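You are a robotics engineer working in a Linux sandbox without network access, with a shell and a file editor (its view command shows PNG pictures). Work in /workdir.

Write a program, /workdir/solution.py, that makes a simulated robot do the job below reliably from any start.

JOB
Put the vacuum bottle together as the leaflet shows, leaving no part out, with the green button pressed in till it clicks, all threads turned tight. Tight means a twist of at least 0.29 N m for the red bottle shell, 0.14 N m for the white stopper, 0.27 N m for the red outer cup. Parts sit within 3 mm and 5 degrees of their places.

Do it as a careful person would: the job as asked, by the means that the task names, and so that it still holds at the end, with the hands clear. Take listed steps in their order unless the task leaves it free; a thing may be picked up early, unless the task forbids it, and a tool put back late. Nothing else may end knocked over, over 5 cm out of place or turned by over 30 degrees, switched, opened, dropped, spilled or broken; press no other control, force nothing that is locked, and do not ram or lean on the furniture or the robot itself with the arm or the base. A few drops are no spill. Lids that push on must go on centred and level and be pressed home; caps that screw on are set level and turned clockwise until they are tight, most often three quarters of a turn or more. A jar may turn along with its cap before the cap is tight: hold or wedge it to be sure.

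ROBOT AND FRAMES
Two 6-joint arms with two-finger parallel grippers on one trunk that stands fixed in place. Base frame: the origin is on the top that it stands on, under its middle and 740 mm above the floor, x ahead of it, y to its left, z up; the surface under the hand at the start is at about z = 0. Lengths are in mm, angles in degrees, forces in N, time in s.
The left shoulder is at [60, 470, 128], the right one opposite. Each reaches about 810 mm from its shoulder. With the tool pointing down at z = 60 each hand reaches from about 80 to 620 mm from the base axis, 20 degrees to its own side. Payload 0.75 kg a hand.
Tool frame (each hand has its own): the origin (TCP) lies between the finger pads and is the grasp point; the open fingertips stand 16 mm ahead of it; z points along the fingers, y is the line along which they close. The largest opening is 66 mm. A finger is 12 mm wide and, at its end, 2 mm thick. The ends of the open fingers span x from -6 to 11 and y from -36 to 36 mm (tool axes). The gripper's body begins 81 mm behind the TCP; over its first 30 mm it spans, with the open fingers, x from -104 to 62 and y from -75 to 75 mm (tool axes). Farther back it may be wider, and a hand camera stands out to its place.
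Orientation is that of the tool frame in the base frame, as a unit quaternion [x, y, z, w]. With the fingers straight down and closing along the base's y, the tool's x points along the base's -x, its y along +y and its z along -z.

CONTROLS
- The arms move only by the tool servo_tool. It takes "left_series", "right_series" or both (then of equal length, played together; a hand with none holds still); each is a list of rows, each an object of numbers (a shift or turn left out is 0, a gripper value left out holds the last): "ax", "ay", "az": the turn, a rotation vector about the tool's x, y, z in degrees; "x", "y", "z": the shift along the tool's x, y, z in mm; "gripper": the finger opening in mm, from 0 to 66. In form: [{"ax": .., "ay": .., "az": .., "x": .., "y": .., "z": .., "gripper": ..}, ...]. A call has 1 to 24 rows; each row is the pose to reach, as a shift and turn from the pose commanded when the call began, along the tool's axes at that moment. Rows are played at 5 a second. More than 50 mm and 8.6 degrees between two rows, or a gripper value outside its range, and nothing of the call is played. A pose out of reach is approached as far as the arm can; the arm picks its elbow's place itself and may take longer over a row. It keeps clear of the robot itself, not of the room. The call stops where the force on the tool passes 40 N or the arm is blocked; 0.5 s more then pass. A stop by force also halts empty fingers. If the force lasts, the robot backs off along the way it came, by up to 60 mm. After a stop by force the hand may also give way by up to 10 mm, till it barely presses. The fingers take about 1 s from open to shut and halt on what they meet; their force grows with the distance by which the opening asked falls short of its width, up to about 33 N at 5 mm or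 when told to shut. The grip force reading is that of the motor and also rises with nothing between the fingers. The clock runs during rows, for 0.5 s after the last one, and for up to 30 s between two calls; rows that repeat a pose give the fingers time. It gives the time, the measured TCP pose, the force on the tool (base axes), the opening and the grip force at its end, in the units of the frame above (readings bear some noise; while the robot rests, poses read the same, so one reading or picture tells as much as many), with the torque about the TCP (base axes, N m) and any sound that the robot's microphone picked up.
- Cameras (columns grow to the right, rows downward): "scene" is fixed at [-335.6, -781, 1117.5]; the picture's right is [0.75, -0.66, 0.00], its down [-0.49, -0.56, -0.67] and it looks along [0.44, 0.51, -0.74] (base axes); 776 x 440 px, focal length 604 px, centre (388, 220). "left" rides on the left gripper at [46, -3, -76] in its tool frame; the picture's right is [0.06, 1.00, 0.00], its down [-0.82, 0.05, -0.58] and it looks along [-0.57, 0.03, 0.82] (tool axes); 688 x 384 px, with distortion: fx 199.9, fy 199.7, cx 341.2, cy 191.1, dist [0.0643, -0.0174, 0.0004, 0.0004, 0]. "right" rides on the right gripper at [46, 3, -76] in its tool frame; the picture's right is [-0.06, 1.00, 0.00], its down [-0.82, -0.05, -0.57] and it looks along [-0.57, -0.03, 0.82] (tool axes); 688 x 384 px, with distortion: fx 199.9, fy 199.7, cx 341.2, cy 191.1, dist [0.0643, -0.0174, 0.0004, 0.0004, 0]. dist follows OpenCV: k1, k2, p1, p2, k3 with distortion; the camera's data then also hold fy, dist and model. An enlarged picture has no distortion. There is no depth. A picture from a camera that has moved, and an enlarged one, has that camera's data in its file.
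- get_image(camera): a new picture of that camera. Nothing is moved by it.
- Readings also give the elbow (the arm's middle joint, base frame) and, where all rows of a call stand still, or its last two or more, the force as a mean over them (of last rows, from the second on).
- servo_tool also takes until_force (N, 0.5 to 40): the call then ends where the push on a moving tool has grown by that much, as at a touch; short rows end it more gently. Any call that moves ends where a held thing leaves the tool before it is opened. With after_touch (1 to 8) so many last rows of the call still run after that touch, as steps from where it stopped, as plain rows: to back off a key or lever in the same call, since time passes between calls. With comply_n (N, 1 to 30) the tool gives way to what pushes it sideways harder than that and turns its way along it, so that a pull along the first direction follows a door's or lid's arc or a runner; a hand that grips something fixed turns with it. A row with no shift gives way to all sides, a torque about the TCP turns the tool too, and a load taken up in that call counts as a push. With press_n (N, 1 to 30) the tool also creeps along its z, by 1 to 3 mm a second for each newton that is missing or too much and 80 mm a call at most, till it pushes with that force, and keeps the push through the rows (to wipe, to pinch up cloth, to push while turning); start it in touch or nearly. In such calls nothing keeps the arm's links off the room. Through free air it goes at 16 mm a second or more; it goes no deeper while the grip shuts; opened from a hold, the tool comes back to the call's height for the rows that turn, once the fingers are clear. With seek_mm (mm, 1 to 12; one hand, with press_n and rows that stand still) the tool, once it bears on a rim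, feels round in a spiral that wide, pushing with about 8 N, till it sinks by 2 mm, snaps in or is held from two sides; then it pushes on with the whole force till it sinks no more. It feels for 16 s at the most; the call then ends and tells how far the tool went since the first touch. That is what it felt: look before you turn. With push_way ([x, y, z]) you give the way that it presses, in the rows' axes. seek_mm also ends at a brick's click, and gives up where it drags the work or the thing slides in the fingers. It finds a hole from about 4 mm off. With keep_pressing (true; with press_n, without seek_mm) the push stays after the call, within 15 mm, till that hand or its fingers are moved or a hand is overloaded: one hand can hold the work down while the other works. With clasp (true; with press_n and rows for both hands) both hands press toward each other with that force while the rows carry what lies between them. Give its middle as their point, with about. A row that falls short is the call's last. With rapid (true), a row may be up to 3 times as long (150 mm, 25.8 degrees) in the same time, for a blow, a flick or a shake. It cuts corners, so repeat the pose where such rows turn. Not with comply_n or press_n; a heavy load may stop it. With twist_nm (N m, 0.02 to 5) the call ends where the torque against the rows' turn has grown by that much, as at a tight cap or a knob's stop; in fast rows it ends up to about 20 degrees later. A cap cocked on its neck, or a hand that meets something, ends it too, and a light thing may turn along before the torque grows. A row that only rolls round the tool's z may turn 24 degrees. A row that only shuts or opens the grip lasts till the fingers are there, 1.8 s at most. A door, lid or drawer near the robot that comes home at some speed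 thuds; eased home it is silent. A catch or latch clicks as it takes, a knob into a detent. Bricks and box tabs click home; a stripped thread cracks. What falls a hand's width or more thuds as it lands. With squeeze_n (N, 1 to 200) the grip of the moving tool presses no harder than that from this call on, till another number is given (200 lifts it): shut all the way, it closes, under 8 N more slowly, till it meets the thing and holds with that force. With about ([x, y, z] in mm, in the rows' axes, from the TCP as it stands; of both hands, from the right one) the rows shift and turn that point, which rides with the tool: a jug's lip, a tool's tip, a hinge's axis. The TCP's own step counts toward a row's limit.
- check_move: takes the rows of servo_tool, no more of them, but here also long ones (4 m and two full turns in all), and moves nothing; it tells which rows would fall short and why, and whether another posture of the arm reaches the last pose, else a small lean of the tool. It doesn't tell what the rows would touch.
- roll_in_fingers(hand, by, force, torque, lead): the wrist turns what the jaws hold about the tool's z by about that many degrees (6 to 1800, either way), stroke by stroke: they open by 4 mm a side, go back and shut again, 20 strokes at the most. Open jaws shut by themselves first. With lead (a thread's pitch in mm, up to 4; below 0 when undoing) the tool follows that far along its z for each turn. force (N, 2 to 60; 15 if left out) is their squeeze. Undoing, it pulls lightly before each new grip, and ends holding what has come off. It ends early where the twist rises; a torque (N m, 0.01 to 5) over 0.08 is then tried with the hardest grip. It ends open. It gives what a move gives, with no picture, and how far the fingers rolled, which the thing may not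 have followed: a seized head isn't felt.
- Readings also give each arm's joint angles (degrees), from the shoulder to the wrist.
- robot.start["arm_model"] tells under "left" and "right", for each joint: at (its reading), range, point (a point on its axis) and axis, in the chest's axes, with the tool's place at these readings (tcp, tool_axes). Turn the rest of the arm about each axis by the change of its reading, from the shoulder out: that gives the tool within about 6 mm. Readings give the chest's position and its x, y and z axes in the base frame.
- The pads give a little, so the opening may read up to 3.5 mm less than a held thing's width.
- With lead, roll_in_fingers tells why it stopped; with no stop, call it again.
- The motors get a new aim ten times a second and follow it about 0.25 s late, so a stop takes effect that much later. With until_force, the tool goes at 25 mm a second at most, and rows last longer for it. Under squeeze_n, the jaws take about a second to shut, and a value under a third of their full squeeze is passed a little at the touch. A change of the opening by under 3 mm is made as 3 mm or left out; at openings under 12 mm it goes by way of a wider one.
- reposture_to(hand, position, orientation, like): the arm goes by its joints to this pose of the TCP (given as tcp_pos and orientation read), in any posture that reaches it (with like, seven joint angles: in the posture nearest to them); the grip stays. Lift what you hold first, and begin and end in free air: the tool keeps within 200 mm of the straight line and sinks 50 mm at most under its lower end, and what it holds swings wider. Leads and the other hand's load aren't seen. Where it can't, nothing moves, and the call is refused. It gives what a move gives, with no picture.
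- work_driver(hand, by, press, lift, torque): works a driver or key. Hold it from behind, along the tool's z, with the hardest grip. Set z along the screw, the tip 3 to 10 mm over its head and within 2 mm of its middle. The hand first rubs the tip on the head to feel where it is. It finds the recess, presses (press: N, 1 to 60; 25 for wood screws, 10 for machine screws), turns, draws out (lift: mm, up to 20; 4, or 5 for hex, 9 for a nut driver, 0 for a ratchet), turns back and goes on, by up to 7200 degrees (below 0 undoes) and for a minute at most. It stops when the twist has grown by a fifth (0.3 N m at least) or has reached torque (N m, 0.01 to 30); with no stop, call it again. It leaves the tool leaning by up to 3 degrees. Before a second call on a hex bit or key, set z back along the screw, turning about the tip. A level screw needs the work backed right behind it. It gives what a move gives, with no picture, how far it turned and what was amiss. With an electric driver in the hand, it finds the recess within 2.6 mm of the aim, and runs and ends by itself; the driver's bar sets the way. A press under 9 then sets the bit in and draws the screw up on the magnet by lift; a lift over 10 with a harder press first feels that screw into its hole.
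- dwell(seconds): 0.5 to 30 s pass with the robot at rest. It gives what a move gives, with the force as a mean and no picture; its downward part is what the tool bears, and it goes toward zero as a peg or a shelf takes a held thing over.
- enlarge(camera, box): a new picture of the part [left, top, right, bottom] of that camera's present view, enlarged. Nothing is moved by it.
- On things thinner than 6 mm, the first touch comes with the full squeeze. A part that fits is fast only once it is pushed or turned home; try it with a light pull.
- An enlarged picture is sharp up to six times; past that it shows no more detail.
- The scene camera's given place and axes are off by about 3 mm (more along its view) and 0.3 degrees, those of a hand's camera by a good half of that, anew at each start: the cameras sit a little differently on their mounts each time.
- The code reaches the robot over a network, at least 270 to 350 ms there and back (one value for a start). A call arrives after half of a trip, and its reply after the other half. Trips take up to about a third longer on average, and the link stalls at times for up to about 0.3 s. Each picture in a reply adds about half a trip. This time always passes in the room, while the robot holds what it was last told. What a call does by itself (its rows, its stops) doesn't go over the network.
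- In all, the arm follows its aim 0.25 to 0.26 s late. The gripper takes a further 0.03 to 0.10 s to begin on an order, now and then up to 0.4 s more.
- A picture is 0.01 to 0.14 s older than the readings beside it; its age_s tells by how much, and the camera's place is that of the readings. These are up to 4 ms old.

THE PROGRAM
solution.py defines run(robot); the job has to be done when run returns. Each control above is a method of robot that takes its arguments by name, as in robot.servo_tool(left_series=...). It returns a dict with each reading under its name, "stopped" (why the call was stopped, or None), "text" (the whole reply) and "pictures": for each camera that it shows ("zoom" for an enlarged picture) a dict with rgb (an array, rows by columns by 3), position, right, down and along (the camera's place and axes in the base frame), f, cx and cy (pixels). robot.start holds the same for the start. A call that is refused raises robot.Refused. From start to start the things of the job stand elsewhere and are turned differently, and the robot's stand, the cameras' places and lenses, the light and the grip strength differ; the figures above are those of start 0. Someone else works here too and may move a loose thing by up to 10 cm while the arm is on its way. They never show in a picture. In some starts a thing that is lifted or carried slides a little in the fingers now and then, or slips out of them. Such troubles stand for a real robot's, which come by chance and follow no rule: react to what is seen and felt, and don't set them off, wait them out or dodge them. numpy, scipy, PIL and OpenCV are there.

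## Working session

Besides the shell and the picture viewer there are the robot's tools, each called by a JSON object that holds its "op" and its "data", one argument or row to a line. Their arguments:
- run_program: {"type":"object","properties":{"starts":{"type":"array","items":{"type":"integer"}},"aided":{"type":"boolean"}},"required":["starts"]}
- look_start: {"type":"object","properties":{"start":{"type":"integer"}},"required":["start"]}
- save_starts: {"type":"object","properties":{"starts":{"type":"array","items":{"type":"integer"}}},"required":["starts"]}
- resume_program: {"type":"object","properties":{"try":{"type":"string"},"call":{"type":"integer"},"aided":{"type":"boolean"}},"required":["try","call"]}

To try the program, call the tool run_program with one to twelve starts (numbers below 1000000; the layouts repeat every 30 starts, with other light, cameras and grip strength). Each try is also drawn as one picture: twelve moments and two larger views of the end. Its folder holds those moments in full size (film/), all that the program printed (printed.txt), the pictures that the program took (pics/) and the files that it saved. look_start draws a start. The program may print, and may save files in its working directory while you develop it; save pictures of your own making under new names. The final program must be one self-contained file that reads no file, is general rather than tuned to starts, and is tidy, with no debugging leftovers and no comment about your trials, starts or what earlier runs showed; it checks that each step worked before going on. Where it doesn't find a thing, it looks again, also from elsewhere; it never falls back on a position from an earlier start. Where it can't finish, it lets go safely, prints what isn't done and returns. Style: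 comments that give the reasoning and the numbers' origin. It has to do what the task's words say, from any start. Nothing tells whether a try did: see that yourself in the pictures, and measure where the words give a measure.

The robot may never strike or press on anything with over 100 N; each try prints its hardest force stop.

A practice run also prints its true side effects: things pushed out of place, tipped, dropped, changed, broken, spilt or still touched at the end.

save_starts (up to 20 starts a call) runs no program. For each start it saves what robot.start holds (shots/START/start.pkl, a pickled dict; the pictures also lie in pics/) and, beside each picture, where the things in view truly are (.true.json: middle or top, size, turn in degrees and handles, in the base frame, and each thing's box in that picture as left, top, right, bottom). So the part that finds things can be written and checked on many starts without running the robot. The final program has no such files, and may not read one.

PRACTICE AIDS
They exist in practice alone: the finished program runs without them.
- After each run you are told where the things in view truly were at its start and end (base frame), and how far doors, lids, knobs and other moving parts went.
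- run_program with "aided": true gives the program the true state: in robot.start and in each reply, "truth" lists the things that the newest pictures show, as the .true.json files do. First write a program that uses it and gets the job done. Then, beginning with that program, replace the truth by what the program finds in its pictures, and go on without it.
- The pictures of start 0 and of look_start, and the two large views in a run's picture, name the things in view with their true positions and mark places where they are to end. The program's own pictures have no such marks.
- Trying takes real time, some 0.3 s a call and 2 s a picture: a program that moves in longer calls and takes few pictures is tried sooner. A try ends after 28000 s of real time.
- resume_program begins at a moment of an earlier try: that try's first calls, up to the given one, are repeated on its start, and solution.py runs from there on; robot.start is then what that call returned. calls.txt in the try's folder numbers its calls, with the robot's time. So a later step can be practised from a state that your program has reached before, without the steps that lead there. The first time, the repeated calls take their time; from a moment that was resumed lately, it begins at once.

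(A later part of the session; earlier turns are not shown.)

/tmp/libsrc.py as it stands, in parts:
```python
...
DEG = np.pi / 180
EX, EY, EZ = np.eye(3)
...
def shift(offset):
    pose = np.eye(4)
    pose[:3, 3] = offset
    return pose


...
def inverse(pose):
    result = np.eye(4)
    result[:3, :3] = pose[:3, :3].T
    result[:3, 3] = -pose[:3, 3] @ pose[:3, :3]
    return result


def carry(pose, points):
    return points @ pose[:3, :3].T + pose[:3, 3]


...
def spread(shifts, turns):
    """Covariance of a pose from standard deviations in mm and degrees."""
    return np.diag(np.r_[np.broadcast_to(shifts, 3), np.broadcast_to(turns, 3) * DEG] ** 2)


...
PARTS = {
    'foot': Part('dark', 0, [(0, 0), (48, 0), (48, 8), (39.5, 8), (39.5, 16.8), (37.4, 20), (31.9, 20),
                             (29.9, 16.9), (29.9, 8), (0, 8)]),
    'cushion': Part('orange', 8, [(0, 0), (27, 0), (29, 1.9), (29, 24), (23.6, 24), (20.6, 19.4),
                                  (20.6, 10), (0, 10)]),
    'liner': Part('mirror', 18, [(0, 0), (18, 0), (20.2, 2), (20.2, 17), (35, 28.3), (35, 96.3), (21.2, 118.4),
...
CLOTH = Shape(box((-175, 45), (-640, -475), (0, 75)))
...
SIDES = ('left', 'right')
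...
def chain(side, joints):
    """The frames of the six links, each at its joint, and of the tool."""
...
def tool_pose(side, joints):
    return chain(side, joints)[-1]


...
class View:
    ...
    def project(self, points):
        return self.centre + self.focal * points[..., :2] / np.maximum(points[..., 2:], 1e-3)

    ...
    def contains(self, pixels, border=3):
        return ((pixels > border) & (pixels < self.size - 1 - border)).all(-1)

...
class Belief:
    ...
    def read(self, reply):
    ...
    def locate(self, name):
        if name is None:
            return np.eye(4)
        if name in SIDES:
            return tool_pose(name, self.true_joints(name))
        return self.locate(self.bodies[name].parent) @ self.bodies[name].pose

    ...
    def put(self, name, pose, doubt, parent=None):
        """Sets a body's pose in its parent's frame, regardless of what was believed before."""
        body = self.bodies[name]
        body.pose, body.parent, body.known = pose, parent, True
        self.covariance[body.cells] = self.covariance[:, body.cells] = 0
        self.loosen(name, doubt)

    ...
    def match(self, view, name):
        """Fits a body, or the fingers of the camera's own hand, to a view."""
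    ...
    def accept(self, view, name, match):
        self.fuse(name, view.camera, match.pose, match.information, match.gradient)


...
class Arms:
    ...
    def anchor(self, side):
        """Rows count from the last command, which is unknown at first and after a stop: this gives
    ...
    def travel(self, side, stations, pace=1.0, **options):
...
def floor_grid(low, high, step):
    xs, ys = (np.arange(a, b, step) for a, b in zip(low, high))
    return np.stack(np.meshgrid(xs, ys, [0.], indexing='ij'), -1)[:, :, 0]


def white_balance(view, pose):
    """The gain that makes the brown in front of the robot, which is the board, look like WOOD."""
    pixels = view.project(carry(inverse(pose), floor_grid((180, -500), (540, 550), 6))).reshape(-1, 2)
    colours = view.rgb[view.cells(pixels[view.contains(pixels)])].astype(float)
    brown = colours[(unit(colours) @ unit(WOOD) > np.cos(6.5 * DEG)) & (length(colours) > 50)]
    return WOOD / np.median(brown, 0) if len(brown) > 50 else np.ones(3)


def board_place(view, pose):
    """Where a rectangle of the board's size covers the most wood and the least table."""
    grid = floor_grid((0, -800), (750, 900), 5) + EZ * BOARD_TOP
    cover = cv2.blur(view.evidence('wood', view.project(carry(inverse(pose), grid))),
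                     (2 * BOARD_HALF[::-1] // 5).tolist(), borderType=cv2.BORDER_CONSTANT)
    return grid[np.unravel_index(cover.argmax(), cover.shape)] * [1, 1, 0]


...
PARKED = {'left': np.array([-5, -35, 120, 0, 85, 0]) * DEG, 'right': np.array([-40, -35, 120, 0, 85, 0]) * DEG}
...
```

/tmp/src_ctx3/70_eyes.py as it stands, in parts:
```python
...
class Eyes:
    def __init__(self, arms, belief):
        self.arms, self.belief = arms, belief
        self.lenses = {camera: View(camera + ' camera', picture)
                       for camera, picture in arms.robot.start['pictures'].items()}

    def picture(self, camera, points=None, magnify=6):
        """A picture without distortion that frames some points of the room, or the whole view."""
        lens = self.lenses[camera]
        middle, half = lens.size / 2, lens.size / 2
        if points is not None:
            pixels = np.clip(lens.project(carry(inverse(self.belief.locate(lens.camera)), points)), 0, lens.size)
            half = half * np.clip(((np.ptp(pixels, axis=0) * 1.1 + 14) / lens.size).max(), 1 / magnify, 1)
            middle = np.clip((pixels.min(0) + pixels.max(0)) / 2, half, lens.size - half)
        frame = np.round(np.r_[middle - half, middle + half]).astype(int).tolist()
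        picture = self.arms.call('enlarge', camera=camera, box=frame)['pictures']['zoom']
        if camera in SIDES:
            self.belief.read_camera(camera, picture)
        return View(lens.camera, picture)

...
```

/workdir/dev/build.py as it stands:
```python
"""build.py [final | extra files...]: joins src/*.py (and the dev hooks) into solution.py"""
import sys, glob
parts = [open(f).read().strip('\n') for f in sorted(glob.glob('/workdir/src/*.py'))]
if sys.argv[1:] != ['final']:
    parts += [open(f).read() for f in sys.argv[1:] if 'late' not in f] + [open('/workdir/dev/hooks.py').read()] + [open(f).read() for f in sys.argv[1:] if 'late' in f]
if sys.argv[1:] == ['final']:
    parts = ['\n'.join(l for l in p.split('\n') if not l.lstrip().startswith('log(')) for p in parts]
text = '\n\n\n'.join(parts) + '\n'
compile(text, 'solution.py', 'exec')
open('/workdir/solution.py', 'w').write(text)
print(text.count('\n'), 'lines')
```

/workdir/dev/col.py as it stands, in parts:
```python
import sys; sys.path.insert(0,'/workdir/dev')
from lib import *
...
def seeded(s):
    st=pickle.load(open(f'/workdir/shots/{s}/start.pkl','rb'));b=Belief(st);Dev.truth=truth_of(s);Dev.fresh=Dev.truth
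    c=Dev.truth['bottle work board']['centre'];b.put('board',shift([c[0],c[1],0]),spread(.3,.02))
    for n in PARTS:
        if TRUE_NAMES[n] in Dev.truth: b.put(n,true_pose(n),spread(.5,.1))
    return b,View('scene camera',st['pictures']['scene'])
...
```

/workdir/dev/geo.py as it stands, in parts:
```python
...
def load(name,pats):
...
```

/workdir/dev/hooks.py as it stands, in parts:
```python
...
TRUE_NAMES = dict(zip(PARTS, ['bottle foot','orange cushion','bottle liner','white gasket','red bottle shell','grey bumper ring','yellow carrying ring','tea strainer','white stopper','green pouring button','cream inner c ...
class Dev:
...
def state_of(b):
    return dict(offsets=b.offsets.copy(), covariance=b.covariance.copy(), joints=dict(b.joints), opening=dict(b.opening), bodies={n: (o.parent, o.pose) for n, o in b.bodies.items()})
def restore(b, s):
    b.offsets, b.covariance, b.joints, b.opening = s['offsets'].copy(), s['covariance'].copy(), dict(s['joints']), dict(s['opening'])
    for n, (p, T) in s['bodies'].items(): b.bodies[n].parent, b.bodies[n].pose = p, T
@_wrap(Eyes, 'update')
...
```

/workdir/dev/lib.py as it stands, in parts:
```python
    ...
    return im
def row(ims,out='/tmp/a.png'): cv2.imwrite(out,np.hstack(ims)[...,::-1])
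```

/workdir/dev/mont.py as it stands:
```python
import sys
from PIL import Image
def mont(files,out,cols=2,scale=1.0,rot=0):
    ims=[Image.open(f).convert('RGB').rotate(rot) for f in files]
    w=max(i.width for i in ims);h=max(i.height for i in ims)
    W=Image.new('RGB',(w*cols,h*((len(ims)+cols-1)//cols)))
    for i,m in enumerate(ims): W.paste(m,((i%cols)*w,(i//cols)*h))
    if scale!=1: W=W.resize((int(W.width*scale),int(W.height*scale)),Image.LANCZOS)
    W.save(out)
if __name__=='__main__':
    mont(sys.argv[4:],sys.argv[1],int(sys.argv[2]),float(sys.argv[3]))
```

```bash
cd /workdir && cat > /tmp/top.py <<'E'
import sys; sys.path.insert(0,'/workdir/dev')
from col import *
ims=[]
for k in range(30):
    b,v=seeded(k)
    g=carry(b.locate('board'),floor_grid((-420,-760),(420,700),4))+EZ*8
    px=v.project(carry(inverse(b.locate(v.camera)),g)).astype(np.float32)
    im=cv2.remap(v.rgb,px[...,0],px[...,1],cv2.INTER_LINEAR)
    im=np.ascontiguousarray((255*(im/255.)**.7).astype(np.uint8)[::-1,::-1])
    f=lambda x,y:(int((700-y)/4),int((420-x)/4))
    cv2.rectangle(im,f(-175,-640),f(45,-475),(255,0,255),1)
    cv2.putText(im,str(k),(3,16),0,.6,(0,255,255),1)
    ims.append(im)
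cv2.imwrite('/tmp/a.png',np.vstack([np.hstack(ims[i:i+5]) for i in range(0,30,5)])[...,::-1])
E
python3 /tmp/top.py
```

```text
(no output)
```

View /tmp/a.png

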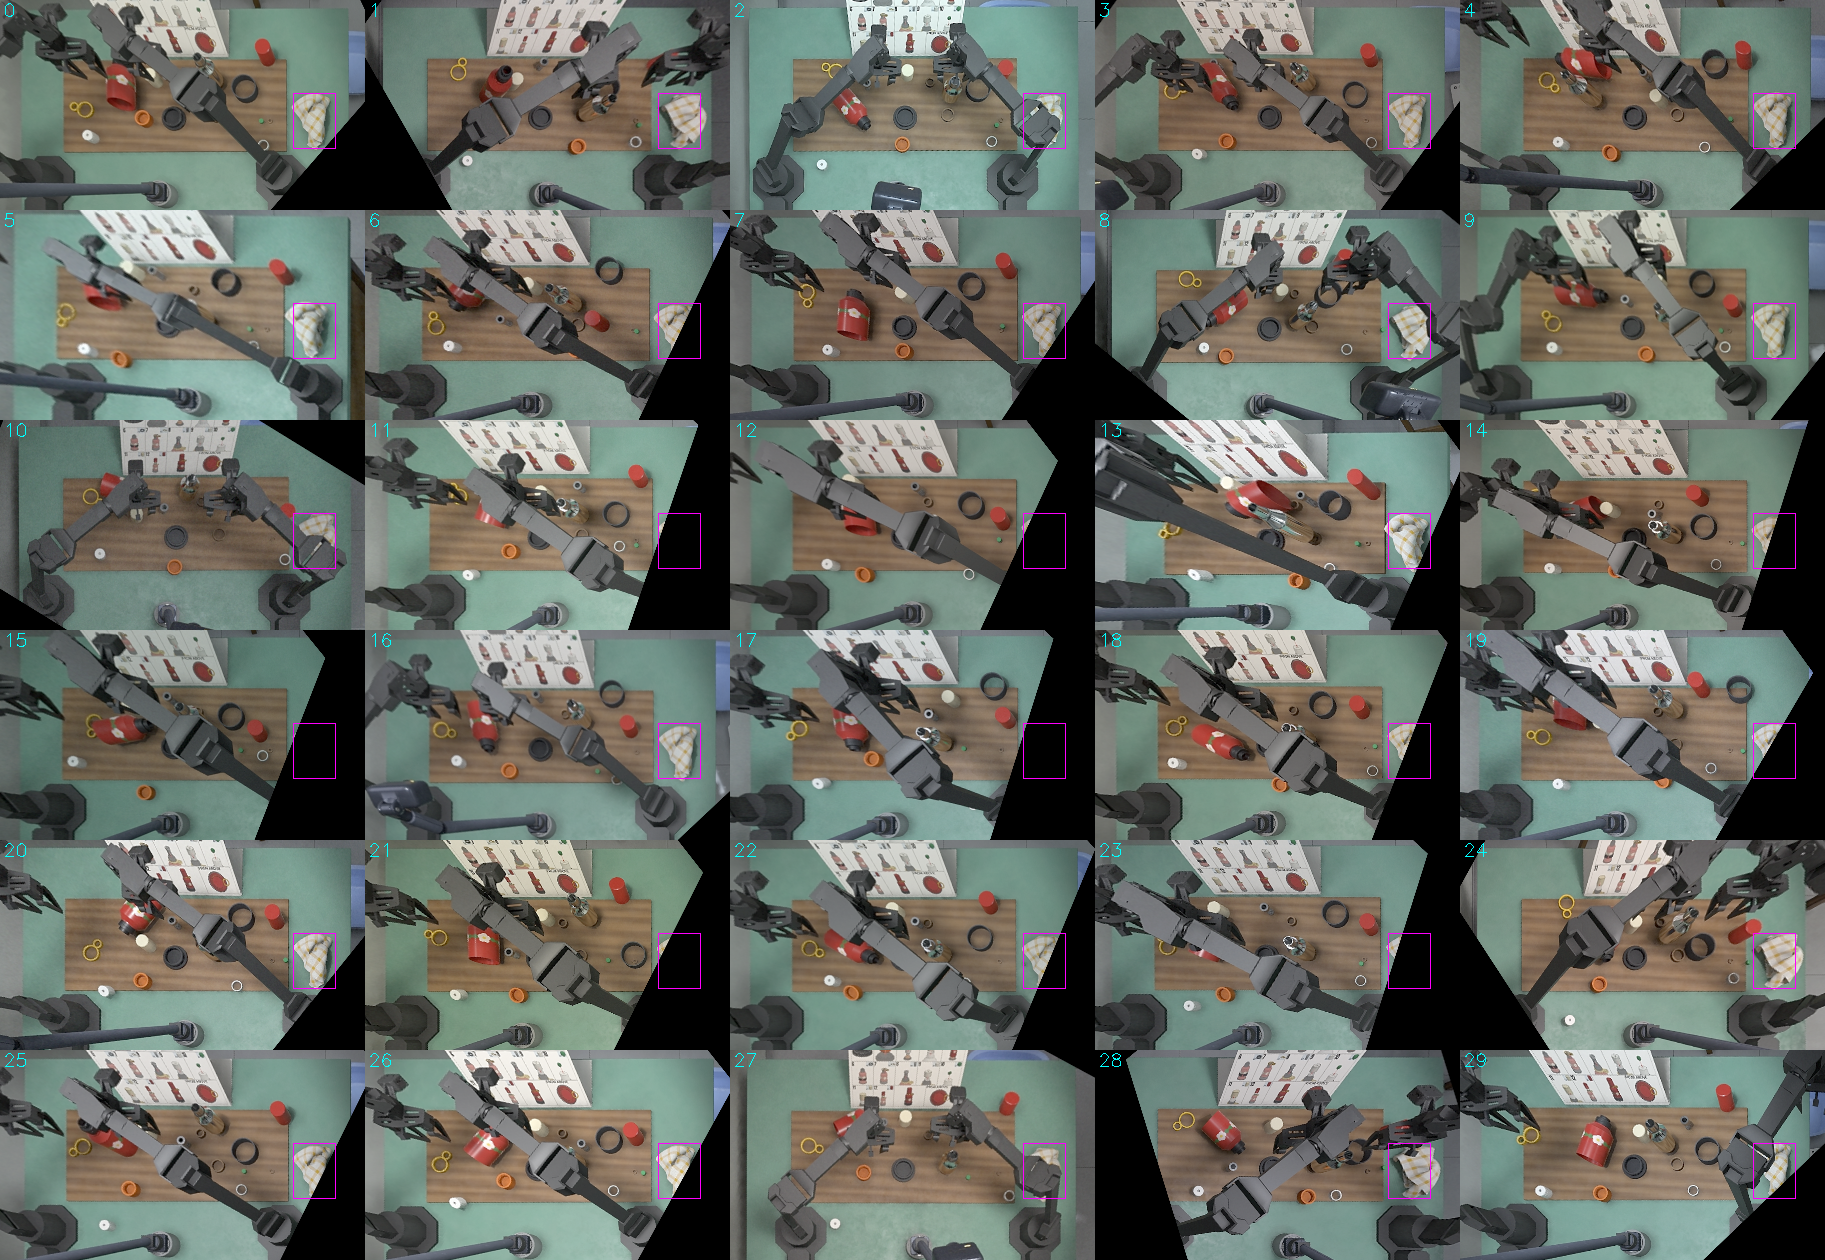

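```bash
cd /workdir
python3 - <<'E'
import sys; sys.path.insert(0,'/workdir/dev')
from lib import *
for side in SIDES: print(side, tool_pose(side,PARKED[side])[:3,3], chain(side,PARKED[side])[2][:3,3])
for q in ([-45,-35,110,0,85,0],[-45,-20,90,0,95,0],[-45,-10,80,0,105,0],[-45,0,70,0,110,0],[-5,-35,105,0,100,0],[-5,-45,115,0,95,0],[-5,-50,120,0,100,0]):
    T=tool_pose('left',np.array(q)*DEG);print(q,T[:3,3],T[:3,2], chain('left',np.array(q)*DEG)[2][:3,3])
for s in range(30):
    st=pickle.load(open(f'/workdir/shots/{s}/start.pkl','rb'));print(s,st['left_tcp_pos'],st['right_tcp_pos'],np.round(st['pictures']['scene']['position']),round(st['pictures']['scene']['f']))
E
```

```text
left [269.46 451.67 237.28] [-62.82 480.75 407.9 ]
right [ 221.07 -605.15  237.28] [ -34.45 -390.75  407.9 ]
[-45, -35, 110, 0, 85, 0] [226.04 303.96 297.8 ] [ 0.24 -0.24 -0.94] [-27.18 557.18 407.9 ]
[-45, -20, 90, 0, 95, 0] [262.92 267.08 339.89] [ 0.18 -0.18 -0.97] [ 27.02 502.98 430.28]
[-45, -10, 80, 0, 105, 0] [276.28 253.72 337.35] [ 0.06 -0.06 -1.  ] [ 64.63 465.37 433.78]
[-45, 0, 70, 0, 110, 0] [301.45 228.55 330.81] [ 0. -0. -1.] [102.11 427.89 428.  ]
[-5, -35, 105, 0, 100, 0] [252.57 453.15 313.74] [ 0.17 -0.02 -0.98] [-62.82 480.75 407.9 ]
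[-5, -45, 115, 0, 95, 0] [222.97 455.74 291.85] [ 0.26 -0.02 -0.97] [-109.38  484.82  382.24]
[-5, -50, 120, 0, 100, 0] [184.59 459.1  272.3 ] [ 0.17 -0.02 -0.98] [-130.81  486.69  366.45]
0 [340.4, 91.3, 216.2] [325.3, -133.7, 217.3] [-336. -781. 1118.] 604
1 [276.9, 83.1, 271.3] [302.8, -181.9, 275.3] [-70. 524. 960.] 472
2 [348.6, 56.6, 237.3] [365.0, -202.0, 218.0] [-215.  -12. 1419.] 604
3 [326.4, 133.9, 217.5] [333.6, -109.0, 217.2] [-192. -654. 1295.] 604
4 [426.8, 305.4, 217.5] [344.6, -66.1, 216.6] [-401. -726. 1131.] 604
5 [346.7, 374.2, 301.3] [286.7, 2.2, 215.7] [ -623. -1537.  1546.] 604
6 [324.6, 138.9, 217.7] [335.1, -104.9, 217.0] [-112. -888. 1084.] 604
7 [313.8, 162.1, 264.0] [334.9, -107.7, 242.5] [-239. -799. 1114.] 604
8 [332.9, 115.7, 217.1] [320.1, -147.2, 262.2] [-238.  445. 1239.] 604
9 [351.4, 28.5, 220.3] [303.7, -288.6, 344.0] [-401. -870. 1488.] 604
10 [334.4, 111.2, 216.9] [310.2, -168.8, 266.1] [-126.   86. 1412.] 604
11 [373.6, 187.0, 217.2] [332.5, -114.5, 217.1] [  74. -615.  924.] 537
12 [371.2, 329.3, 247.0] [286.4, -15.8, 215.9] [ -60. -595.  818.] 520
13 [313.5, 164.1, 272.5] [332.3, -114.5, 217.0] [ -186. -1159.   712.] 604
14 [338.0, 100.8, 217.0] [272.5, -91.3, 276.4] [ -25. -877. 1154.] 604
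15 [302.1, 184.0, 249.9] [343.3, -72.0, 216.6] [ -14. -586.  815.] 461
16 [298.2, 190.4, 278.3] [283.1, -47.9, 268.5] [-432. -726. 1554.] 604
17 [334.8, 110.7, 217.2] [361.5, -207.8, 218.4] [  45. -771.  910.] 552
18 [371.2, 191.1, 217.8] [322.7, -140.5, 217.8] [  21. -648.  841.] 436
19 [339.9, 94.0, 216.5] [315.3, -159.6, 278.9] [ -82. -743.  914.] 582
20 [318.1, 272.5, 285.1] [345.3, -62.9, 216.2] [-273. -704. 1125.] 604
21 [328.4, 131.0, 256.3] [312.4, -162.9, 218.5] [ -22. -672.  874.] 535
22 [326.0, 136.2, 217.5] [307.8, -172.7, 251.4] [  39. -628.  921.] 445
23 [327.5, 131.8, 217.9] [266.3, -109.6, 274.4] [  27. -670.  918.] 496
24 [335.3, 107.0, 217.4] [331.3, -117.3, 217.3] [-139.  547.  867.] 460
25 [315.5, 161.0, 276.9] [327.1, -129.9, 255.2] [-185. -940. 1193.] 604
26 [322.4, 142.8, 217.7] [319.3, -150.1, 246.3] [-186. -837. 1127.] 604
27 [297.7, 191.9, 254.7] [343.1, -75.7, 240.6] [-185.  201. 1504.] 542
28 [320.6, 148.6, 218.1] [325.6, -133.7, 217.6] [ 81. 631. 923.] 530
29 [302.4, 185.2, 271.7] [358.1, -679.6, 257.0] [-196. -603. 1000.] 557
```

```bash
cd /workdir && python3 - <<'E'
import re
p='dev/hooks.py';s=open(p).read()
s=s.replace("bodies={n: (o.parent, o.pose) for n, o in b.bodies.items()})","bodies={n: (o.parent, o.pose, o.known) for n, o in b.bodies.items()})")
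s=s.replace("for n, (p, T) in s['bodies'].items(): b.bodies[n].parent, b.bodies[n].pose = p, T","for n, (p, T, *k) in s['bodies'].items(): b.bodies[n].parent, b.bodies[n].pose, b.bodies[n].known = p, T, (k or [True])[0]")
open(p,'w').write(s)
p='src/70_eyes.py';s=open(p).read()
s=s.replace("""                       for camera, picture in arms.robot.start['pictures'].items()}
""","""                       for camera, picture in arms.robot.start['pictures'].items()}
        for lens in self.lenses.values():
            lens.gain = white_balance(lens, belief.locate(lens.camera))
""").replace("return View(lens.camera, picture)","return View(lens.camera, picture, lens.gain)")
open(p,'w').write(s)
E
cat > dev/x4.py <<'E'
def experiment(job):
    b, a, e = job.belief, job.arms, job.eyes
    v = e.lenses['scene']
    b.put('board', shift(board_place(v, b.locate(v.camera))), spread((8, 8, .3), (.05, .05, 1)))
    b.accept(v, 'board', b.match(v, 'board'))
    for side in SIDES: a.anchor(side)
    for side in SIDES: e.picture(side)
    for side in SIDES: a.travel(side, [PARKED[side]])
    e.picture('scene')
    for dy in (-360, -120, 120, 360):
        e.picture('scene', carry(b.locate('board'), np.array([[x, dy + y, 20] for x in (-260, 240) for y in (-130, 130)])))
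    for side in SIDES: e.picture(side)
    for name in PARTS:
        t = Dev.truth.get(TRUE_NAMES[name])
        if t and v.contains(v.project(carry(inverse(b.locate(v.camera)), np.array(t['centre'], float)))):
            e.picture('scene', np.array(t['centre']) + (PARTS[name].reach + 25) * np.r_[np.eye(3), -np.eye(3)])
    for side, yaws in (('left', (-25, -65)), ('right', (10, 55))):
        for yaw in yaws:
            a.travel(side, [np.array([yaw, -10, 80, 0, 105, 0]) * DEG])
            e.picture(side)
        a.travel(side, [PARKED[side]])
E
python3 dev/build.py dev/x4.py && python3 dev/fake.py 3 && cat /tmp/fake/log.txt | tail -3 | cut -c1-200
```

```text
1668 lines
[34 0s]   . servo r 8 tcp [ 234.  -218.8  336.6] lag [ 0.08 -1.26 -0.07 -0.08 -0.29  0.05] F [0.3, -0.9, -0.7] M [0.0, 0.01, 0.01] w 66 0.10  
[36 0s]   . servo r 16 tcp [ 220. -605.  242.] lag [-2.11  0.01  0.3   2.   -0.29 -1.93] F [0.3, -0.9, -0.7] M [0.0, 0.01, 0.01] w 66 0.10  
[36 0s] END cpu 0.45
```

{"op": "run_program", "data": {
  "starts": [31,32,35,38,40,42,43,45,49,52,54,59],
  "aided": true
}}

```text
start 31: the program ran to its end; ended at 42 s after 35 calls; force stops 0; side effects: none; picture: runs/028_start31/film.png
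truly, at the start (base frame, mm): orange cushion middle [189.0, -129.0, 20.0], turned -177.0 degrees; bottle liner middle [318.0, -160.0, 81.0], turned -90.0 degrees; white gasket middle [210.0, -365.0, 14.0], turned 17.0 degrees; grey bumper ring middle [421.0, -239.0, 23.0], turned 98.0 degrees; yellow carrying ring middle [501.0, 332.0, 12.0], turned -22.0 degrees; tea strainer middle [508.0, 15.0, 30.0], turned 80.0 degrees; cream inner cup middle [443.0, 119.0, 30.0], turned 165.0 degrees; red bottle shell middle [398.0, 210.0, 94.0], turned -90.0 degrees; white stopper middle [134.0, 305.0, 15.0], turned 93.0 degrees; green pouring button middle [277.0, -378.0, 15.0], turned -26.0 degrees; red outer cup middle [515.0, -450.0, 39.0], turned 11.0 degrees; bottle foot middle [308.0, 10.0, 18.0], turned -90.0 degrees; bottle work board middle [363.0, 10.0, 10.0], turned -90.0 degrees; leaflet middle [656.0, 10.0, 133.0], turned -90.0 degrees; yellow teacloth middle [307.0, -554.0, 26.0], its own corners [[310.0, -523.0, 1.0], [400.0, -596.0, 1.0], [336.0, -497.0, 1.0], [192.0, -566.0, 1.0]], 17% lying open
truly, at the end (base frame, mm): orange cushion middle [189.0, -129.0, 20.0], turned -177.0 degrees; bottle liner middle [318.0, -160.0, 81.0], turned -90.0 degrees; white gasket middle [210.0, -365.0, 14.0], turned 17.0 degrees; grey bumper ring middle [421.0, -239.0, 23.0], turned 98.0 degrees; yellow carrying ring middle [501.0, 332.0, 12.0], turned -22.0 degrees; tea strainer middle [508.0, 15.0, 30.0], turned 80.0 degrees; cream inner cup middle [443.0, 119.0, 30.0], turned 165.0 degrees; red bottle shell middle [398.0, 210.0, 94.0], turned -90.0 degrees; white stopper middle [134.0, 305.0, 15.0], turned 93.0 degrees; green pouring button middle [277.0, -378.0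, 15.0], turned -26.0 degrees; red outer cup middle [515.0, -450.0, 39.0], turned 11.0 degrees; yellow teacloth middle [307.0, -554.0, 26.0], its own corners [[310.0, -523.0, 1.0], [400.0, -596.0, 1.0], [336.0, -497.0, 1.0], [192.0, -566.0, 1.0]], 17% lying open

start 32: the program ran to its end; ended at 39 s after 35 calls; force stops 0; side effects: none; picture: runs/028_start32/film.png
truly, at the start (base frame, mm): orange cushion middle [197.0, -28.0, 20.0], turned 151.0 degrees; bottle liner middle [389.0, -218.0, 81.0], turned 34.0 degrees; white gasket middle [210.0, -384.0, 14.0], turned 144.0 degrees; grey bumper ring middle [418.0, -330.0, 23.0], turned -90.0 degrees; yellow carrying ring middle [498.0, 249.0, 12.0], turned 65.0 degrees; tea strainer middle [431.0, 110.0, 30.0], turned -169.0 degrees; cream inner cup middle [479.0, -49.0, 30.0], turned 119.0 degrees; red bottle shell middle [321.0, 160.0, 51.0], turned -140.0 degrees; white stopper middle [119.0, 291.0, 15.0], turned -171.0 degrees; green pouring button middle [275.0, -404.0, 15.0], turned -95.0 degrees; red outer cup middle [478.0, -425.0, 41.0], turned -90.0 degrees; bottle foot middle [308.0, -40.0, 18.0], turned -90.0 degrees; bottle work board middle [363.0, -40.0, 10.0], turned -90.0 degrees; leaflet middle [656.0, -40.0, 133.0], turned -90.0 degrees
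truly, at the end (base frame, mm): orange cushion middle [197.0, -28.0, 20.0], turned 151.0 degrees; bottle liner middle [389.0, -218.0, 81.0], turned 34.0 degrees; white gasket middle [210.0, -384.0, 14.0], turned 144.0 degrees; grey bumper ring middle [418.0, -330.0, 23.0], turned -90.0 degrees; yellow carrying ring middle [498.0, 249.0, 12.0], turned 65.0 degrees; tea strainer middle [431.0, 110.0, 30.0], turned -169.0 degrees; cream inner cup middle [479.0, -49.0, 30.0], turned 119.0 degrees; red bottle shell middle [321.0, 160.0, 51.0], turned -140.0 degrees; white stopper middle [119.0, 291.0, 15.0], turned -171.0 degrees; green pouring button middle [275.0, -404.0, 15.0], turned -95.0 degrees; red outer cup middle [478.0, -425.0, 41.0], turned -90.0 degrees; yellow teacloth middle [307.0, -604.0, 26.0], its own corners [[310.0, -573.0, 1.0], [400.0, -646.0, 1.0], [336.0, -547.0, 1.0], [192.0, -616.0, 1.0]], 17% lying open

start 35: the program ran to its end; ended at 44 s after 36 calls; force stops 0; side effects: none; picture: runs/028_start35/film.png
truly, at the start (base frame, mm): orange cushion middle [169.0, 286.0, 18.0], turned -127.0 degrees; bottle liner middle [318.0, -60.0, 81.0], turned -90.0 degrees; white gasket middle [224.0, -229.0, 14.0], turned -175.0 degrees; grey bumper ring middle [474.0, -126.0, 23.0], turned -102.0 degrees; yellow carrying ring middle [345.0, 517.0, 12.0], turned 156.0 degrees; tea strainer middle [500.0, 135.0, 30.0], turned 147.0 degrees; cream inner cup middle [512.0, 233.0, 30.0], turned 66.0 degrees; red bottle shell middle [454.0, 335.0, 51.0], turned 11.0 degrees; white stopper middle [202.0, 414.0, 23.0], turned -175.0 degrees; green pouring button middle [293.0, -216.0, 15.0], turned -132.0 degrees; red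 outer cup middle [504.0, -356.0, 38.0], turned -31.0 degrees; bottle foot middle [308.0, 110.0, 18.0], turned -90.0 degrees; bottle work board middle [363.0, 110.0, 10.0], turned -90.0 degrees; leaflet middle [658.0, 75.0, 133.0], turned -90.0 degrees
truly, at the end (base frame, mm): orange cushion middle [169.0, 286.0, 18.0], turned -127.0 degrees; bottle liner middle [318.0, -60.0, 81.0], turned -90.0 degrees; white gasket middle [224.0, -229.0, 14.0], turned -175.0 degrees; grey bumper ring middle [474.0, -126.0, 23.0], turned -102.0 degrees; yellow carrying ring middle [345.0, 517.0, 12.0], turned 156.0 degrees; tea strainer middle [500.0, 135.0, 30.0], turned 147.0 degrees; cream inner cup middle [512.0, 233.0, 30.0], turned 66.0 degrees; red bottle shell middle [454.0, 335.0, 51.0], turned 11.0 degrees; white stopper middle [202.0, 414.0, 23.0], turned -175.0 degrees; green pouring button middle [293.0, -216.0, 15.0], turned -132.0 degrees; red outer cup middle [504.0, -356.0, 38.0], turned -31.0 degrees; yellow teacloth middle [307.0, -454.0, 26.0], its own corners [[311.0, -423.0, 1.0], [401.0, -496.0, 1.0], [336.0, -396.0, 1.0], [192.0, -466.0, 1.0]], 17% lying open; bottle foot middle [308.0, 110.0, 18.0], turned -90.0 degrees; bottle work board middle [363.0, 110.0, 10.0], turned -90.0 degrees

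start 38: the program ran to its end; ended at 41 s after 35 calls; force stops 0; side effects: none; picture: runs/028_start38/film.png
truly, at the start (base frame, mm): orange cushion middle [196.0, 136.0, 20.0], turned -154.0 degrees; bottle liner middle [330.0, -141.0, 81.0], turned 7.0 degrees; white gasket middle [225.0, -344.0, 14.0], turned 158.0 degrees; grey bumper ring middle [440.0, -268.0, 23.0], turned -177.0 degrees; yellow carrying ring middle [502.0, 276.0, 12.0], turned -110.0 degrees; tea strainer middle [511.0, -49.0, 30.0], turned -69.0 degrees; cream inner cup middle [443.0, -75.0, 30.0], turned 84.0 degrees; red bottle shell middle [365.0, 155.0, 51.0], turned 129.0 degrees; white stopper middle [226.0, 225.0, 23.0], turned -153.0 degrees; green pouring button middle [303.0, -488.0, 15.0], turned -120.0 degrees; red outer cup middle [558.0, -310.0, 39.0], turned 48.0 degrees; bottle foot middle [308.0, -40.0, 18.0], turned -90.0 degrees; bottle work board middle [363.0, -40.0, 10.0], turned -90.0 degrees; leaflet middle [656.0, -40.0, 133.0], turned -90.0 degrees
truly, at the end (base frame, mm): orange cushion middle [196.0, 136.0, 20.0], turned -154.0 degrees; bottle liner middle [330.0, -141.0, 81.0], turned 7.0 degrees; white gasket middle [225.0, -344.0, 14.0], turned 158.0 degrees; grey bumper ring middle [440.0, -268.0, 23.0], turned -177.0 degrees; yellow carrying ring middle [502.0, 276.0, 12.0], turned -110.0 degrees; tea strainer middle [511.0, -49.0, 30.0], turned -69.0 degrees; cream inner cup middle [443.0, -75.0, 30.0], turned 84.0 degrees; red bottle shell middle [365.0, 155.0, 51.0], turned 129.0 degrees; white stopper middle [226.0, 225.0, 23.0], turned -153.0 degrees; green pouring button middle [303.0, -488.0, 15.0], turned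 -120.0 degrees; red outer cup middle [558.0, -310.0, 39.0], turned 48.0 degrees; yellow teacloth middle [307.0, -604.0, 26.0], its own corners [[310.0, -573.0, 1.0], [400.0, -646.0, 1.0], [336.0, -547.0, 1.0], [192.0, -616.0, 1.0]], 17% lying open

start 40: the program ran to its end; ended at 41 s after 35 calls; force stops 0; side effects: none; picture: runs/028_start40/film.png
truly, at the start (base frame, mm): orange cushion middle [187.0, -32.0, 20.0], turned -131.0 degrees; bottle liner middle [475.0, -84.0, 81.0], turned -31.0 degrees; white gasket middle [216.0, -468.0, 14.0], turned 30.0 degrees; grey bumper ring middle [442.0, -309.0, 23.0], turned -166.0 degrees; yellow carrying ring middle [462.0, 285.0, 12.0], turned -125.0 degrees; tea strainer middle [412.0, 9.0, 30.0], turned -66.0 degrees; cream inner cup middle [391.0, 116.0, 30.0], turned 5.0 degrees; red bottle shell middle [476.0, 160.0, 51.0], turned -109.0 degrees; white stopper middle [239.0, 261.0, 23.0], turned 8.0 degrees; green pouring button middle [290.0, -511.0, 9.0], turned -11.0 degrees; red outer cup middle [388.0, -459.0, 41.0], turned 53.0 degrees; bottle foot middle [308.0, -40.0, 18.0], turned -90.0 degrees; bottle work board middle [363.0, -40.0, 10.0], turned -90.0 degrees; leaflet middle [656.0, -40.0, 133.0], turned -90.0 degrees; yellow teacloth middle [307.0, -604.0, 26.0], its own corners [[310.0, -573.0, 1.0], [400.0, -646.0, 1.0], [336.0, -547.0, 1.0], [192.0, -616.0, 1.0]], 17% lying open
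truly, at the end (base frame, mm): orange cushion middle [187.0, -32.0, 20.0], turned -131.0 degrees; bottle liner middle [475.0, -84.0, 81.0], turned -31.0 degrees; white gasket middle [216.0, -468.0, 14.0], turned 30.0 degrees; grey bumper ring middle [442.0, -309.0, 23.0], turned -166.0 degrees; yellow carrying ring middle [462.0, 285.0, 12.0], turned -125.0 degrees; tea strainer middle [412.0, 9.0, 30.0], turned -66.0 degrees; cream inner cup middle [391.0, 116.0, 30.0], turned 5.0 degrees; red bottle shell middle [476.0, 160.0, 51.0], turned -109.0 degrees; white stopper middle [239.0, 261.0, 23.0], turned 8.0 degrees; green pouring button middle [290.0, -511.0, 9.0], turned -11.0 degrees; red outer cup middle [388.0, -459.0, 41.0], turned 53.0 degrees; yellow teacloth middle [307.0, -604.0, 26.0], its own corners [[310.0, -573.0, 1.0], [400.0, -646.0, 1.0], [336.0, -547.0, 1.0], [192.0, -616.0, 1.0]], 17% lying open

start 42: the program ran to its end; ended at 39 s after 36 calls; force stops 0; side effects: none; picture: runs/028_start42/film.png
truly, at the start (base frame, mm): orange cushion middle [157.0, 207.0, 17.0], turned -172.0 degrees; bottle liner middle [318.0, -110.0, 81.0], turned -90.0 degrees; white gasket middle [162.0, -203.0, 10.0], turned -14.0 degrees; grey bumper ring middle [430.0, -217.0, 23.0], turned -4.0 degrees; yellow carrying ring middle [487.0, 375.0, 12.0], turned 78.0 degrees; tea strainer middle [487.0, -15.0, 30.0], turned 163.0 degrees; cream inner cup middle [508.0, 238.0, 30.0], turned -100.0 degrees; red bottle shell middle [402.0, 200.0, 51.0], turned 7.0 degrees; white stopper middle [194.0, 337.0, 23.0], turned -14.0 degrees; green pouring button middle [298.0, -325.0, 15.0], turned -90.0 degrees; red outer cup middle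 [368.0, -338.0, 41.0], turned 177.0 degrees; bottle foot middle [308.0, 60.0, 18.0], turned -90.0 degrees; bottle work board middle [363.0, 60.0, 10.0], turned -90.0 degrees; leaflet middle [656.0, 60.0, 133.0], turned -90.0 degrees
truly, at the end (base frame, mm): orange cushion middle [157.0, 207.0, 17.0], turned -172.0 degrees; bottle liner middle [318.0, -110.0, 81.0], turned -90.0 degrees; white gasket middle [162.0, -203.0, 10.0], turned -14.0 degrees; grey bumper ring middle [430.0, -217.0, 23.0], turned -4.0 degrees; yellow carrying ring middle [487.0, 375.0, 12.0], turned 78.0 degrees; tea strainer middle [487.0, -15.0, 30.0], turned 163.0 degrees; cream inner cup middle [508.0, 238.0, 30.0], turned -100.0 degrees; red bottle shell middle [402.0, 200.0, 51.0], turned 7.0 degrees; white stopper middle [194.0, 337.0, 23.0], turned -14.0 degrees; green pouring button middle [298.0, -325.0, 15.0], turned -90.0 degrees; red outer cup middle [368.0, -338.0, 41.0], turned 177.0 degrees; yellow teacloth middle [307.0, -504.0, 26.0], its own corners [[310.0, -473.0, 1.0], [400.0, -546.0, 1.0], [336.0, -447.0, 1.0], [192.0, -516.0, 1.0]], 17% lying open

start 43: the program ran to its end; ended at 42 s after 35 calls; force stops 0; side effects: none; picture: runs/028_start43/film.png
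truly, at the start (base frame, mm): orange cushion middle [144.0, -103.0, 12.0], turned -169.0 degrees; bottle liner middle [318.0, -160.0, 81.0], turned -90.0 degrees; white gasket middle [193.0, -232.0, 14.0], turned 179.0 degrees; grey bumper ring middle [440.0, -258.0, 23.0], turned -81.0 degrees; yellow carrying ring middle [356.0, 423.0, 12.0], turned 129.0 degrees; tea strainer middle [456.0, -162.0, 30.0], turned -35.0 degrees; cream inner cup middle [506.0, 121.0, 30.0], turned 123.0 degrees; red bottle shell middle [423.0, 12.0, 51.0], turned 113.0 degrees; white stopper middle [167.0, 283.0, 20.0], turned -20.0 degrees; green pouring button middle [291.0, -344.0, 15.0], turned 101.0 degrees; red outer cup middle [503.0, -395.0, 41.0], turned 2.0 degrees; bottle foot middle [308.0, 10.0, 18.0], turned -90.0 degrees; bottle work board middle [363.0, 10.0, 10.0], turned -90.0 degrees; leaflet middle [656.0, 10.0, 133.0], turned -90.0 degrees
truly, at the end (base frame, mm): orange cushion middle [144.0, -103.0, 12.0], turned -169.0 degrees; bottle liner middle [318.0, -160.0, 81.0], turned -90.0 degrees; white gasket middle [193.0, -232.0, 14.0], turned 179.0 degrees; grey bumper ring middle [440.0, -258.0, 23.0], turned -81.0 degrees; yellow carrying ring middle [356.0, 423.0, 12.0], turned 129.0 degrees; tea strainer middle [456.0, -162.0, 30.0], turned -35.0 degrees; cream inner cup middle [506.0, 121.0, 30.0], turned 123.0 degrees; red bottle shell middle [423.0, 12.0, 51.0], turned 113.0 degrees; white stopper middle [167.0, 283.0, 20.0], turned -20.0 degrees; green pouring button middle [291.0, -344.0, 15.0], turned 101.0 degrees; red outer cup middle [503.0, -395.0, 41.0], turned 2.0 degrees; yellow teacloth middle [307.0, -554.0, 26.0], its own corners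 [[310.0, -523.0, 1.0], [400.0, -596.0, 1.0], [336.0, -497.0, 1.0], [192.0, -566.0, 1.0]], 17% lying open

start 45: the program ran to its end; ended at 40 s after 36 calls; force stops 0; side effects: none; picture: runs/028_start45/film.png
truly, at the start (base frame, mm): orange cushion middle [126.0, 116.0, 12.0], turned 129.0 degrees; bottle liner middle [384.0, -113.0, 81.0], turned 60.0 degrees; white gasket middle [273.0, -347.0, 14.0], turned -126.0 degrees; grey bumper ring middle [424.0, -226.0, 23.0], turned 92.0 degrees; yellow carrying ring middle [390.0, 325.0, 12.0], turned 166.0 degrees; tea strainer middle [486.0, 7.0, 30.0], turned 32.0 degrees; cream inner cup middle [456.0, 154.0, 30.0], turned 13.0 degrees; red bottle shell middle [362.0, 154.0, 51.0], turned -79.0 degrees; white stopper middle [243.0, 380.0, 23.0], turned 117.0 degrees; green pouring button middle [294.0, -261.0, 15.0], turned -27.0 degrees; red outer cup middle [358.0, -335.0, 41.0], turned -38.0 degrees; bottle foot middle [308.0, 10.0, 18.0], turned -90.0 degrees; bottle work board middle [363.0, 10.0, 10.0], turned -90.0 degrees; leaflet middle [656.0, 10.0, 133.0], turned -90.0 degrees
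truly, at the end (base frame, mm): orange cushion middle [126.0, 116.0, 12.0], turned 129.0 degrees; bottle liner middle [384.0, -113.0, 81.0], turned 60.0 degrees; white gasket middle [273.0, -347.0, 14.0], turned -126.0 degrees; grey bumper ring middle [424.0, -226.0, 23.0], turned 92.0 degrees; yellow carrying ring middle [390.0, 325.0, 12.0], turned 166.0 degrees; tea strainer middle [486.0, 7.0, 30.0], turned 32.0 degrees; cream inner cup middle [456.0, 154.0, 30.0], turned 13.0 degrees; red bottle shell middle [362.0, 154.0, 51.0], turned -79.0 degrees; white stopper middle [243.0, 380.0, 23.0], turned 117.0 degrees; green pouring button middle [294.0, -261.0, 15.0], turned -27.0 degrees; red outer cup middle [358.0, -335.0, 41.0], turned -38.0 degrees; yellow teacloth middle [307.0, -554.0, 26.0], its own corners [[310.0, -523.0, 1.0], [400.0, -596.0, 1.0], [336.0, -497.0, 1.0], [192.0, -566.0, 1.0]], 17% lying open

start 49: the program ran to its end; ended at 39 s after 35 calls; force stops 0; side effects: none; picture: runs/028_start49/film.png
truly, at the start (base frame, mm): orange cushion middle [174.0, -165.0, 19.0], turned 121.0 degrees; bottle liner middle [442.0, -219.0, 81.0], turned -83.0 degrees; white gasket middle [223.0, -353.0, 14.0], turned -73.0 degrees; grey bumper ring middle [531.0, -466.0, 21.0], turned -29.0 degrees; yellow carrying ring middle [350.0, 331.0, 12.0], turned 80.0 degrees; tea strainer middle [512.0, -142.0, 30.0], turned -164.0 degrees; cream inner cup middle [388.0, 59.0, 30.0], turned -40.0 degrees; red bottle shell middle [462.0, 168.0, 51.0], turned -1.0 degrees; white stopper middle [158.0, 240.0, 15.0], turned -83.0 degrees; green pouring button middle [291.0, -479.0, 15.0], turned -10.0 degrees; red outer cup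 middle [535.0, -317.0, 41.0], turned 64.0 degrees; bottle foot middle [308.0, -40.0, 18.0], turned -90.0 degrees; bottle work board middle [363.0, -40.0, 10.0], turned -90.0 degrees; leaflet middle [656.0, -40.0, 133.0], turned -90.0 degrees
truly, at the end (base frame, mm): orange cushion middle [174.0, -165.0, 19.0], turned 121.0 degrees; bottle liner middle [442.0, -219.0, 81.0], turned -83.0 degrees; white gasket middle [223.0, -353.0, 14.0], turned -73.0 degrees; grey bumper ring middle [531.0, -466.0, 21.0], turned -29.0 degrees; yellow carrying ring middle [350.0, 331.0, 12.0], turned 80.0 degrees; tea strainer middle [512.0, -142.0, 30.0], turned -164.0 degrees; cream inner cup middle [388.0, 59.0, 30.0], turned -40.0 degrees; red bottle shell middle [462.0, 168.0, 51.0], turned -1.0 degrees; white stopper middle [158.0, 240.0, 15.0], turned -83.0 degrees; green pouring button middle [291.0, -479.0, 15.0], turned -10.0 degrees; red outer cup middle [535.0, -317.0, 41.0], turned 64.0 degrees; yellow teacloth middle [307.0, -604.0, 26.0], its own corners [[310.0, -573.0, 1.0], [400.0, -646.0, 1.0], [336.0, -547.0, 1.0], [192.0, -616.0, 1.0]], 17% lying open

start 52: the program ran to its end; ended at 40 s after 35 calls; force stops 0; side effects: none; picture: runs/028_start52/film.png
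truly, at the start (base frame, mm): orange cushion middle [173.0, 152.0, 19.0], turned -135.0 degrees; bottle liner middle [318.0, -210.0, 81.0], turned -90.0 degrees; white gasket middle [210.0, -291.0, 14.0], turned -134.0 degrees; grey bumper ring middle [385.0, -352.0, 23.0], turned -92.0 degrees; yellow carrying ring middle [344.0, 316.0, 12.0], turned -115.0 degrees; tea strainer middle [441.0, -111.0, 30.0], turned 11.0 degrees; cream inner cup middle [490.0, -23.0, 30.0], turned -114.0 degrees; red bottle shell middle [334.0, 114.0, 51.0], turned -121.0 degrees; white stopper middle [218.0, 231.0, 23.0], turned -5.0 degrees; green pouring button middle [289.0, -521.0, 7.0], turned 46.0 degrees; red outer cup middle [515.0, -390.0, 41.0], turned 167.0 degrees; bottle foot middle [308.0, -40.0, 18.0], turned -90.0 degrees; bottle work board middle [363.0, -40.0, 10.0], turned -90.0 degrees; leaflet middle [656.0, -40.0, 133.0], turned -90.0 degrees
truly, at the end (base frame, mm): orange cushion middle [173.0, 152.0, 19.0], turned -135.0 degrees; bottle liner middle [318.0, -210.0, 81.0], turned -90.0 degrees; white gasket middle [210.0, -291.0, 14.0], turned -134.0 degrees; grey bumper ring middle [385.0, -352.0, 23.0], turned -92.0 degrees; yellow carrying ring middle [344.0, 316.0, 12.0], turned -115.0 degrees; tea strainer middle [441.0, -111.0, 30.0], turned 11.0 degrees; cream inner cup middle [490.0, -23.0, 30.0], turned -114.0 degrees; red bottle shell middle [334.0, 114.0, 51.0], turned -121.0 degrees; white stopper middle [218.0, 231.0, 23.0], turned -5.0 degrees; green pouring button middle [289.0, -521.0, 7.0], turned 46.0 degrees; red outer cup middle [515.0, -390.0, 41.0], turned 167.0 degrees; yellow teacloth middle [307.0, -604.0, 26.0], its own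 corners [[310.0, -573.0, 1.0], [400.0, -646.0, 1.0], [336.0, -547.0, 1.0], [192.0, -616.0, 1.0]], 17% lying open

start 54: the program ran to its end; ended at 40 s after 35 calls; force stops 0; side effects: none; picture: runs/028_start54/film.png
truly, at the start (base frame, mm): orange cushion middle [197.0, 159.0, 20.0], turned -96.0 degrees; bottle liner middle [383.0, -101.0, 81.0], turned 32.0 degrees; white gasket middle [225.0, -378.0, 14.0], turned -87.0 degrees; grey bumper ring middle [345.0, -239.0, 23.0], turned -88.0 degrees; yellow carrying ring middle [511.0, 282.0, 12.0], turned -177.0 degrees; tea strainer middle [471.0, -181.0, 30.0], turned 94.0 degrees; cream inner cup middle [429.0, 29.0, 30.0], turned -114.0 degrees; red bottle shell middle [363.0, 139.0, 51.0], turned 178.0 degrees; white stopper middle [57.0, 274.0, 15.0], turned -108.0 degrees; green pouring button middle [288.0, -438.0, 15.0], turned -176.0 degrees; red outer cup middle [394.0, -395.0, 41.0], turned -63.0 degrees; bottle foot middle [308.0, 10.0, 18.0], turned -90.0 degrees; bottle work board middle [363.0, 10.0, 10.0], turned -90.0 degrees; leaflet middle [659.0, 1.0, 133.0], turned -89.0 degrees
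truly, at the end (base frame, mm): orange cushion middle [197.0, 159.0, 20.0], turned -96.0 degrees; bottle liner middle [383.0, -101.0, 81.0], turned 32.0 degrees; white gasket middle [225.0, -378.0, 14.0], turned -87.0 degrees; grey bumper ring middle [345.0, -239.0, 23.0], turned -88.0 degrees; yellow carrying ring middle [511.0, 282.0, 12.0], turned -177.0 degrees; cream inner cup middle [429.0, 29.0, 30.0], turned -114.0 degrees; red bottle shell middle [363.0, 139.0, 51.0], turned 178.0 degrees; green pouring button middle [288.0, -438.0, 15.0], turned -176.0 degrees; red outer cup middle [394.0, -395.0, 41.0], turned -63.0 degrees; yellow teacloth middle [307.0, -554.0, 26.0], its own corners [[310.0, -523.0, 1.0], [400.0, -596.0, 1.0], [336.0, -497.0, 1.0], [192.0, -566.0, 1.0]], 17% lying open

start 59: the program ran to its end; ended at 42 s after 36 calls; force stops 0; side effects: none; picture: runs/028_start59/film.png
truly, at the start (base frame, mm): orange cushion middle [196.0, 132.0, 20.0], turned 97.0 degrees; bottle liner middle [384.0, -129.0, 81.0], turned -17.0 degrees; white gasket middle [211.0, -226.0, 14.0], turned 72.0 degrees; grey bumper ring middle [364.0, -287.0, 23.0], turned -26.0 degrees; yellow carrying ring middle [426.0, 434.0, 12.0], turned 116.0 degrees; tea strainer middle [467.0, -205.0, 30.0], turned 74.0 degrees; cream inner cup middle [427.0, -30.0, 30.0], turned 173.0 degrees; red bottle shell middle [394.0, 127.0, 51.0], turned -21.0 degrees; white stopper middle [203.0, 363.0, 23.0], turned 167.0 degrees; green pouring button middle [289.0, -406.0, 15.0], turned -143.0 degrees; red outer cup middle [560.0, -359.0, 38.0], turned 159.0 degrees; bottle foot middle [308.0, 10.0, 18.0], turned -90.0 degrees; bottle work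 board middle [363.0, 10.0, 10.0], turned -90.0 degrees; leaflet middle [657.0, 84.0, 133.0], turned -90.0 degrees
truly, at the end (base frame, mm): orange cushion middle [196.0, 132.0, 20.0], turned 97.0 degrees; bottle liner middle [384.0, -129.0, 81.0], turned -17.0 degrees; white gasket middle [211.0, -226.0, 14.0], turned 72.0 degrees; grey bumper ring middle [364.0, -287.0, 23.0], turned -26.0 degrees; yellow carrying ring middle [426.0, 434.0, 12.0], turned 116.0 degrees; tea strainer middle [467.0, -205.0, 30.0], turned 74.0 degrees; cream inner cup middle [427.0, -30.0, 30.0], turned 173.0 degrees; red bottle shell middle [394.0, 127.0, 51.0], turned -21.0 degrees; white stopper middle [203.0, 363.0, 23.0], turned 167.0 degrees; red outer cup middle [560.0, -359.0, 38.0], turned 159.0 degrees; yellow teacloth middle [307.0, -554.0, 26.0], its own corners [[310.0, -523.0, 1.0], [400.0, -596.0, 1.0], [336.0, -497.0, 1.0], [192.0, -566.0, 1.0]], 17% lying open
```

```bash
cd /workdir; ls runs/028_start43/pics | head -12 | tr '\n' ' '; cat runs/028_start43/pics/000_left.json | head -c 700; python3 dev/mont.py /tmp/a.png 3 0.75 $(ls runs/028_start43/pics/*zoom.png | sed -n '3,9p') $(ls runs/028_start43/pics/*zoom.png | tail -5)
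```

```text
000_left.json 000_left.png 000_right.json 000_right.png 000_scene.json 000_scene.png 003_zoom.json 003_zoom.png 004_zoom.json 004_zoom.png 009_zoom.json 009_zoom.png {"position": [279.6, 135.9, 338.1], "right": [-0.0543, 0.9984, 0.0175], "down": [0.8249, 0.0349, 0.5643], "along": [0.5627, 0.045, -0.8254], "f": 199.9, "cx": 341.2, "cy": 191.1, "fy": 199.7, "dist": [0.0643, -0.0174, 0.0004, 0.0004, 0], "model": "radial", "age_s": 0.037}
```

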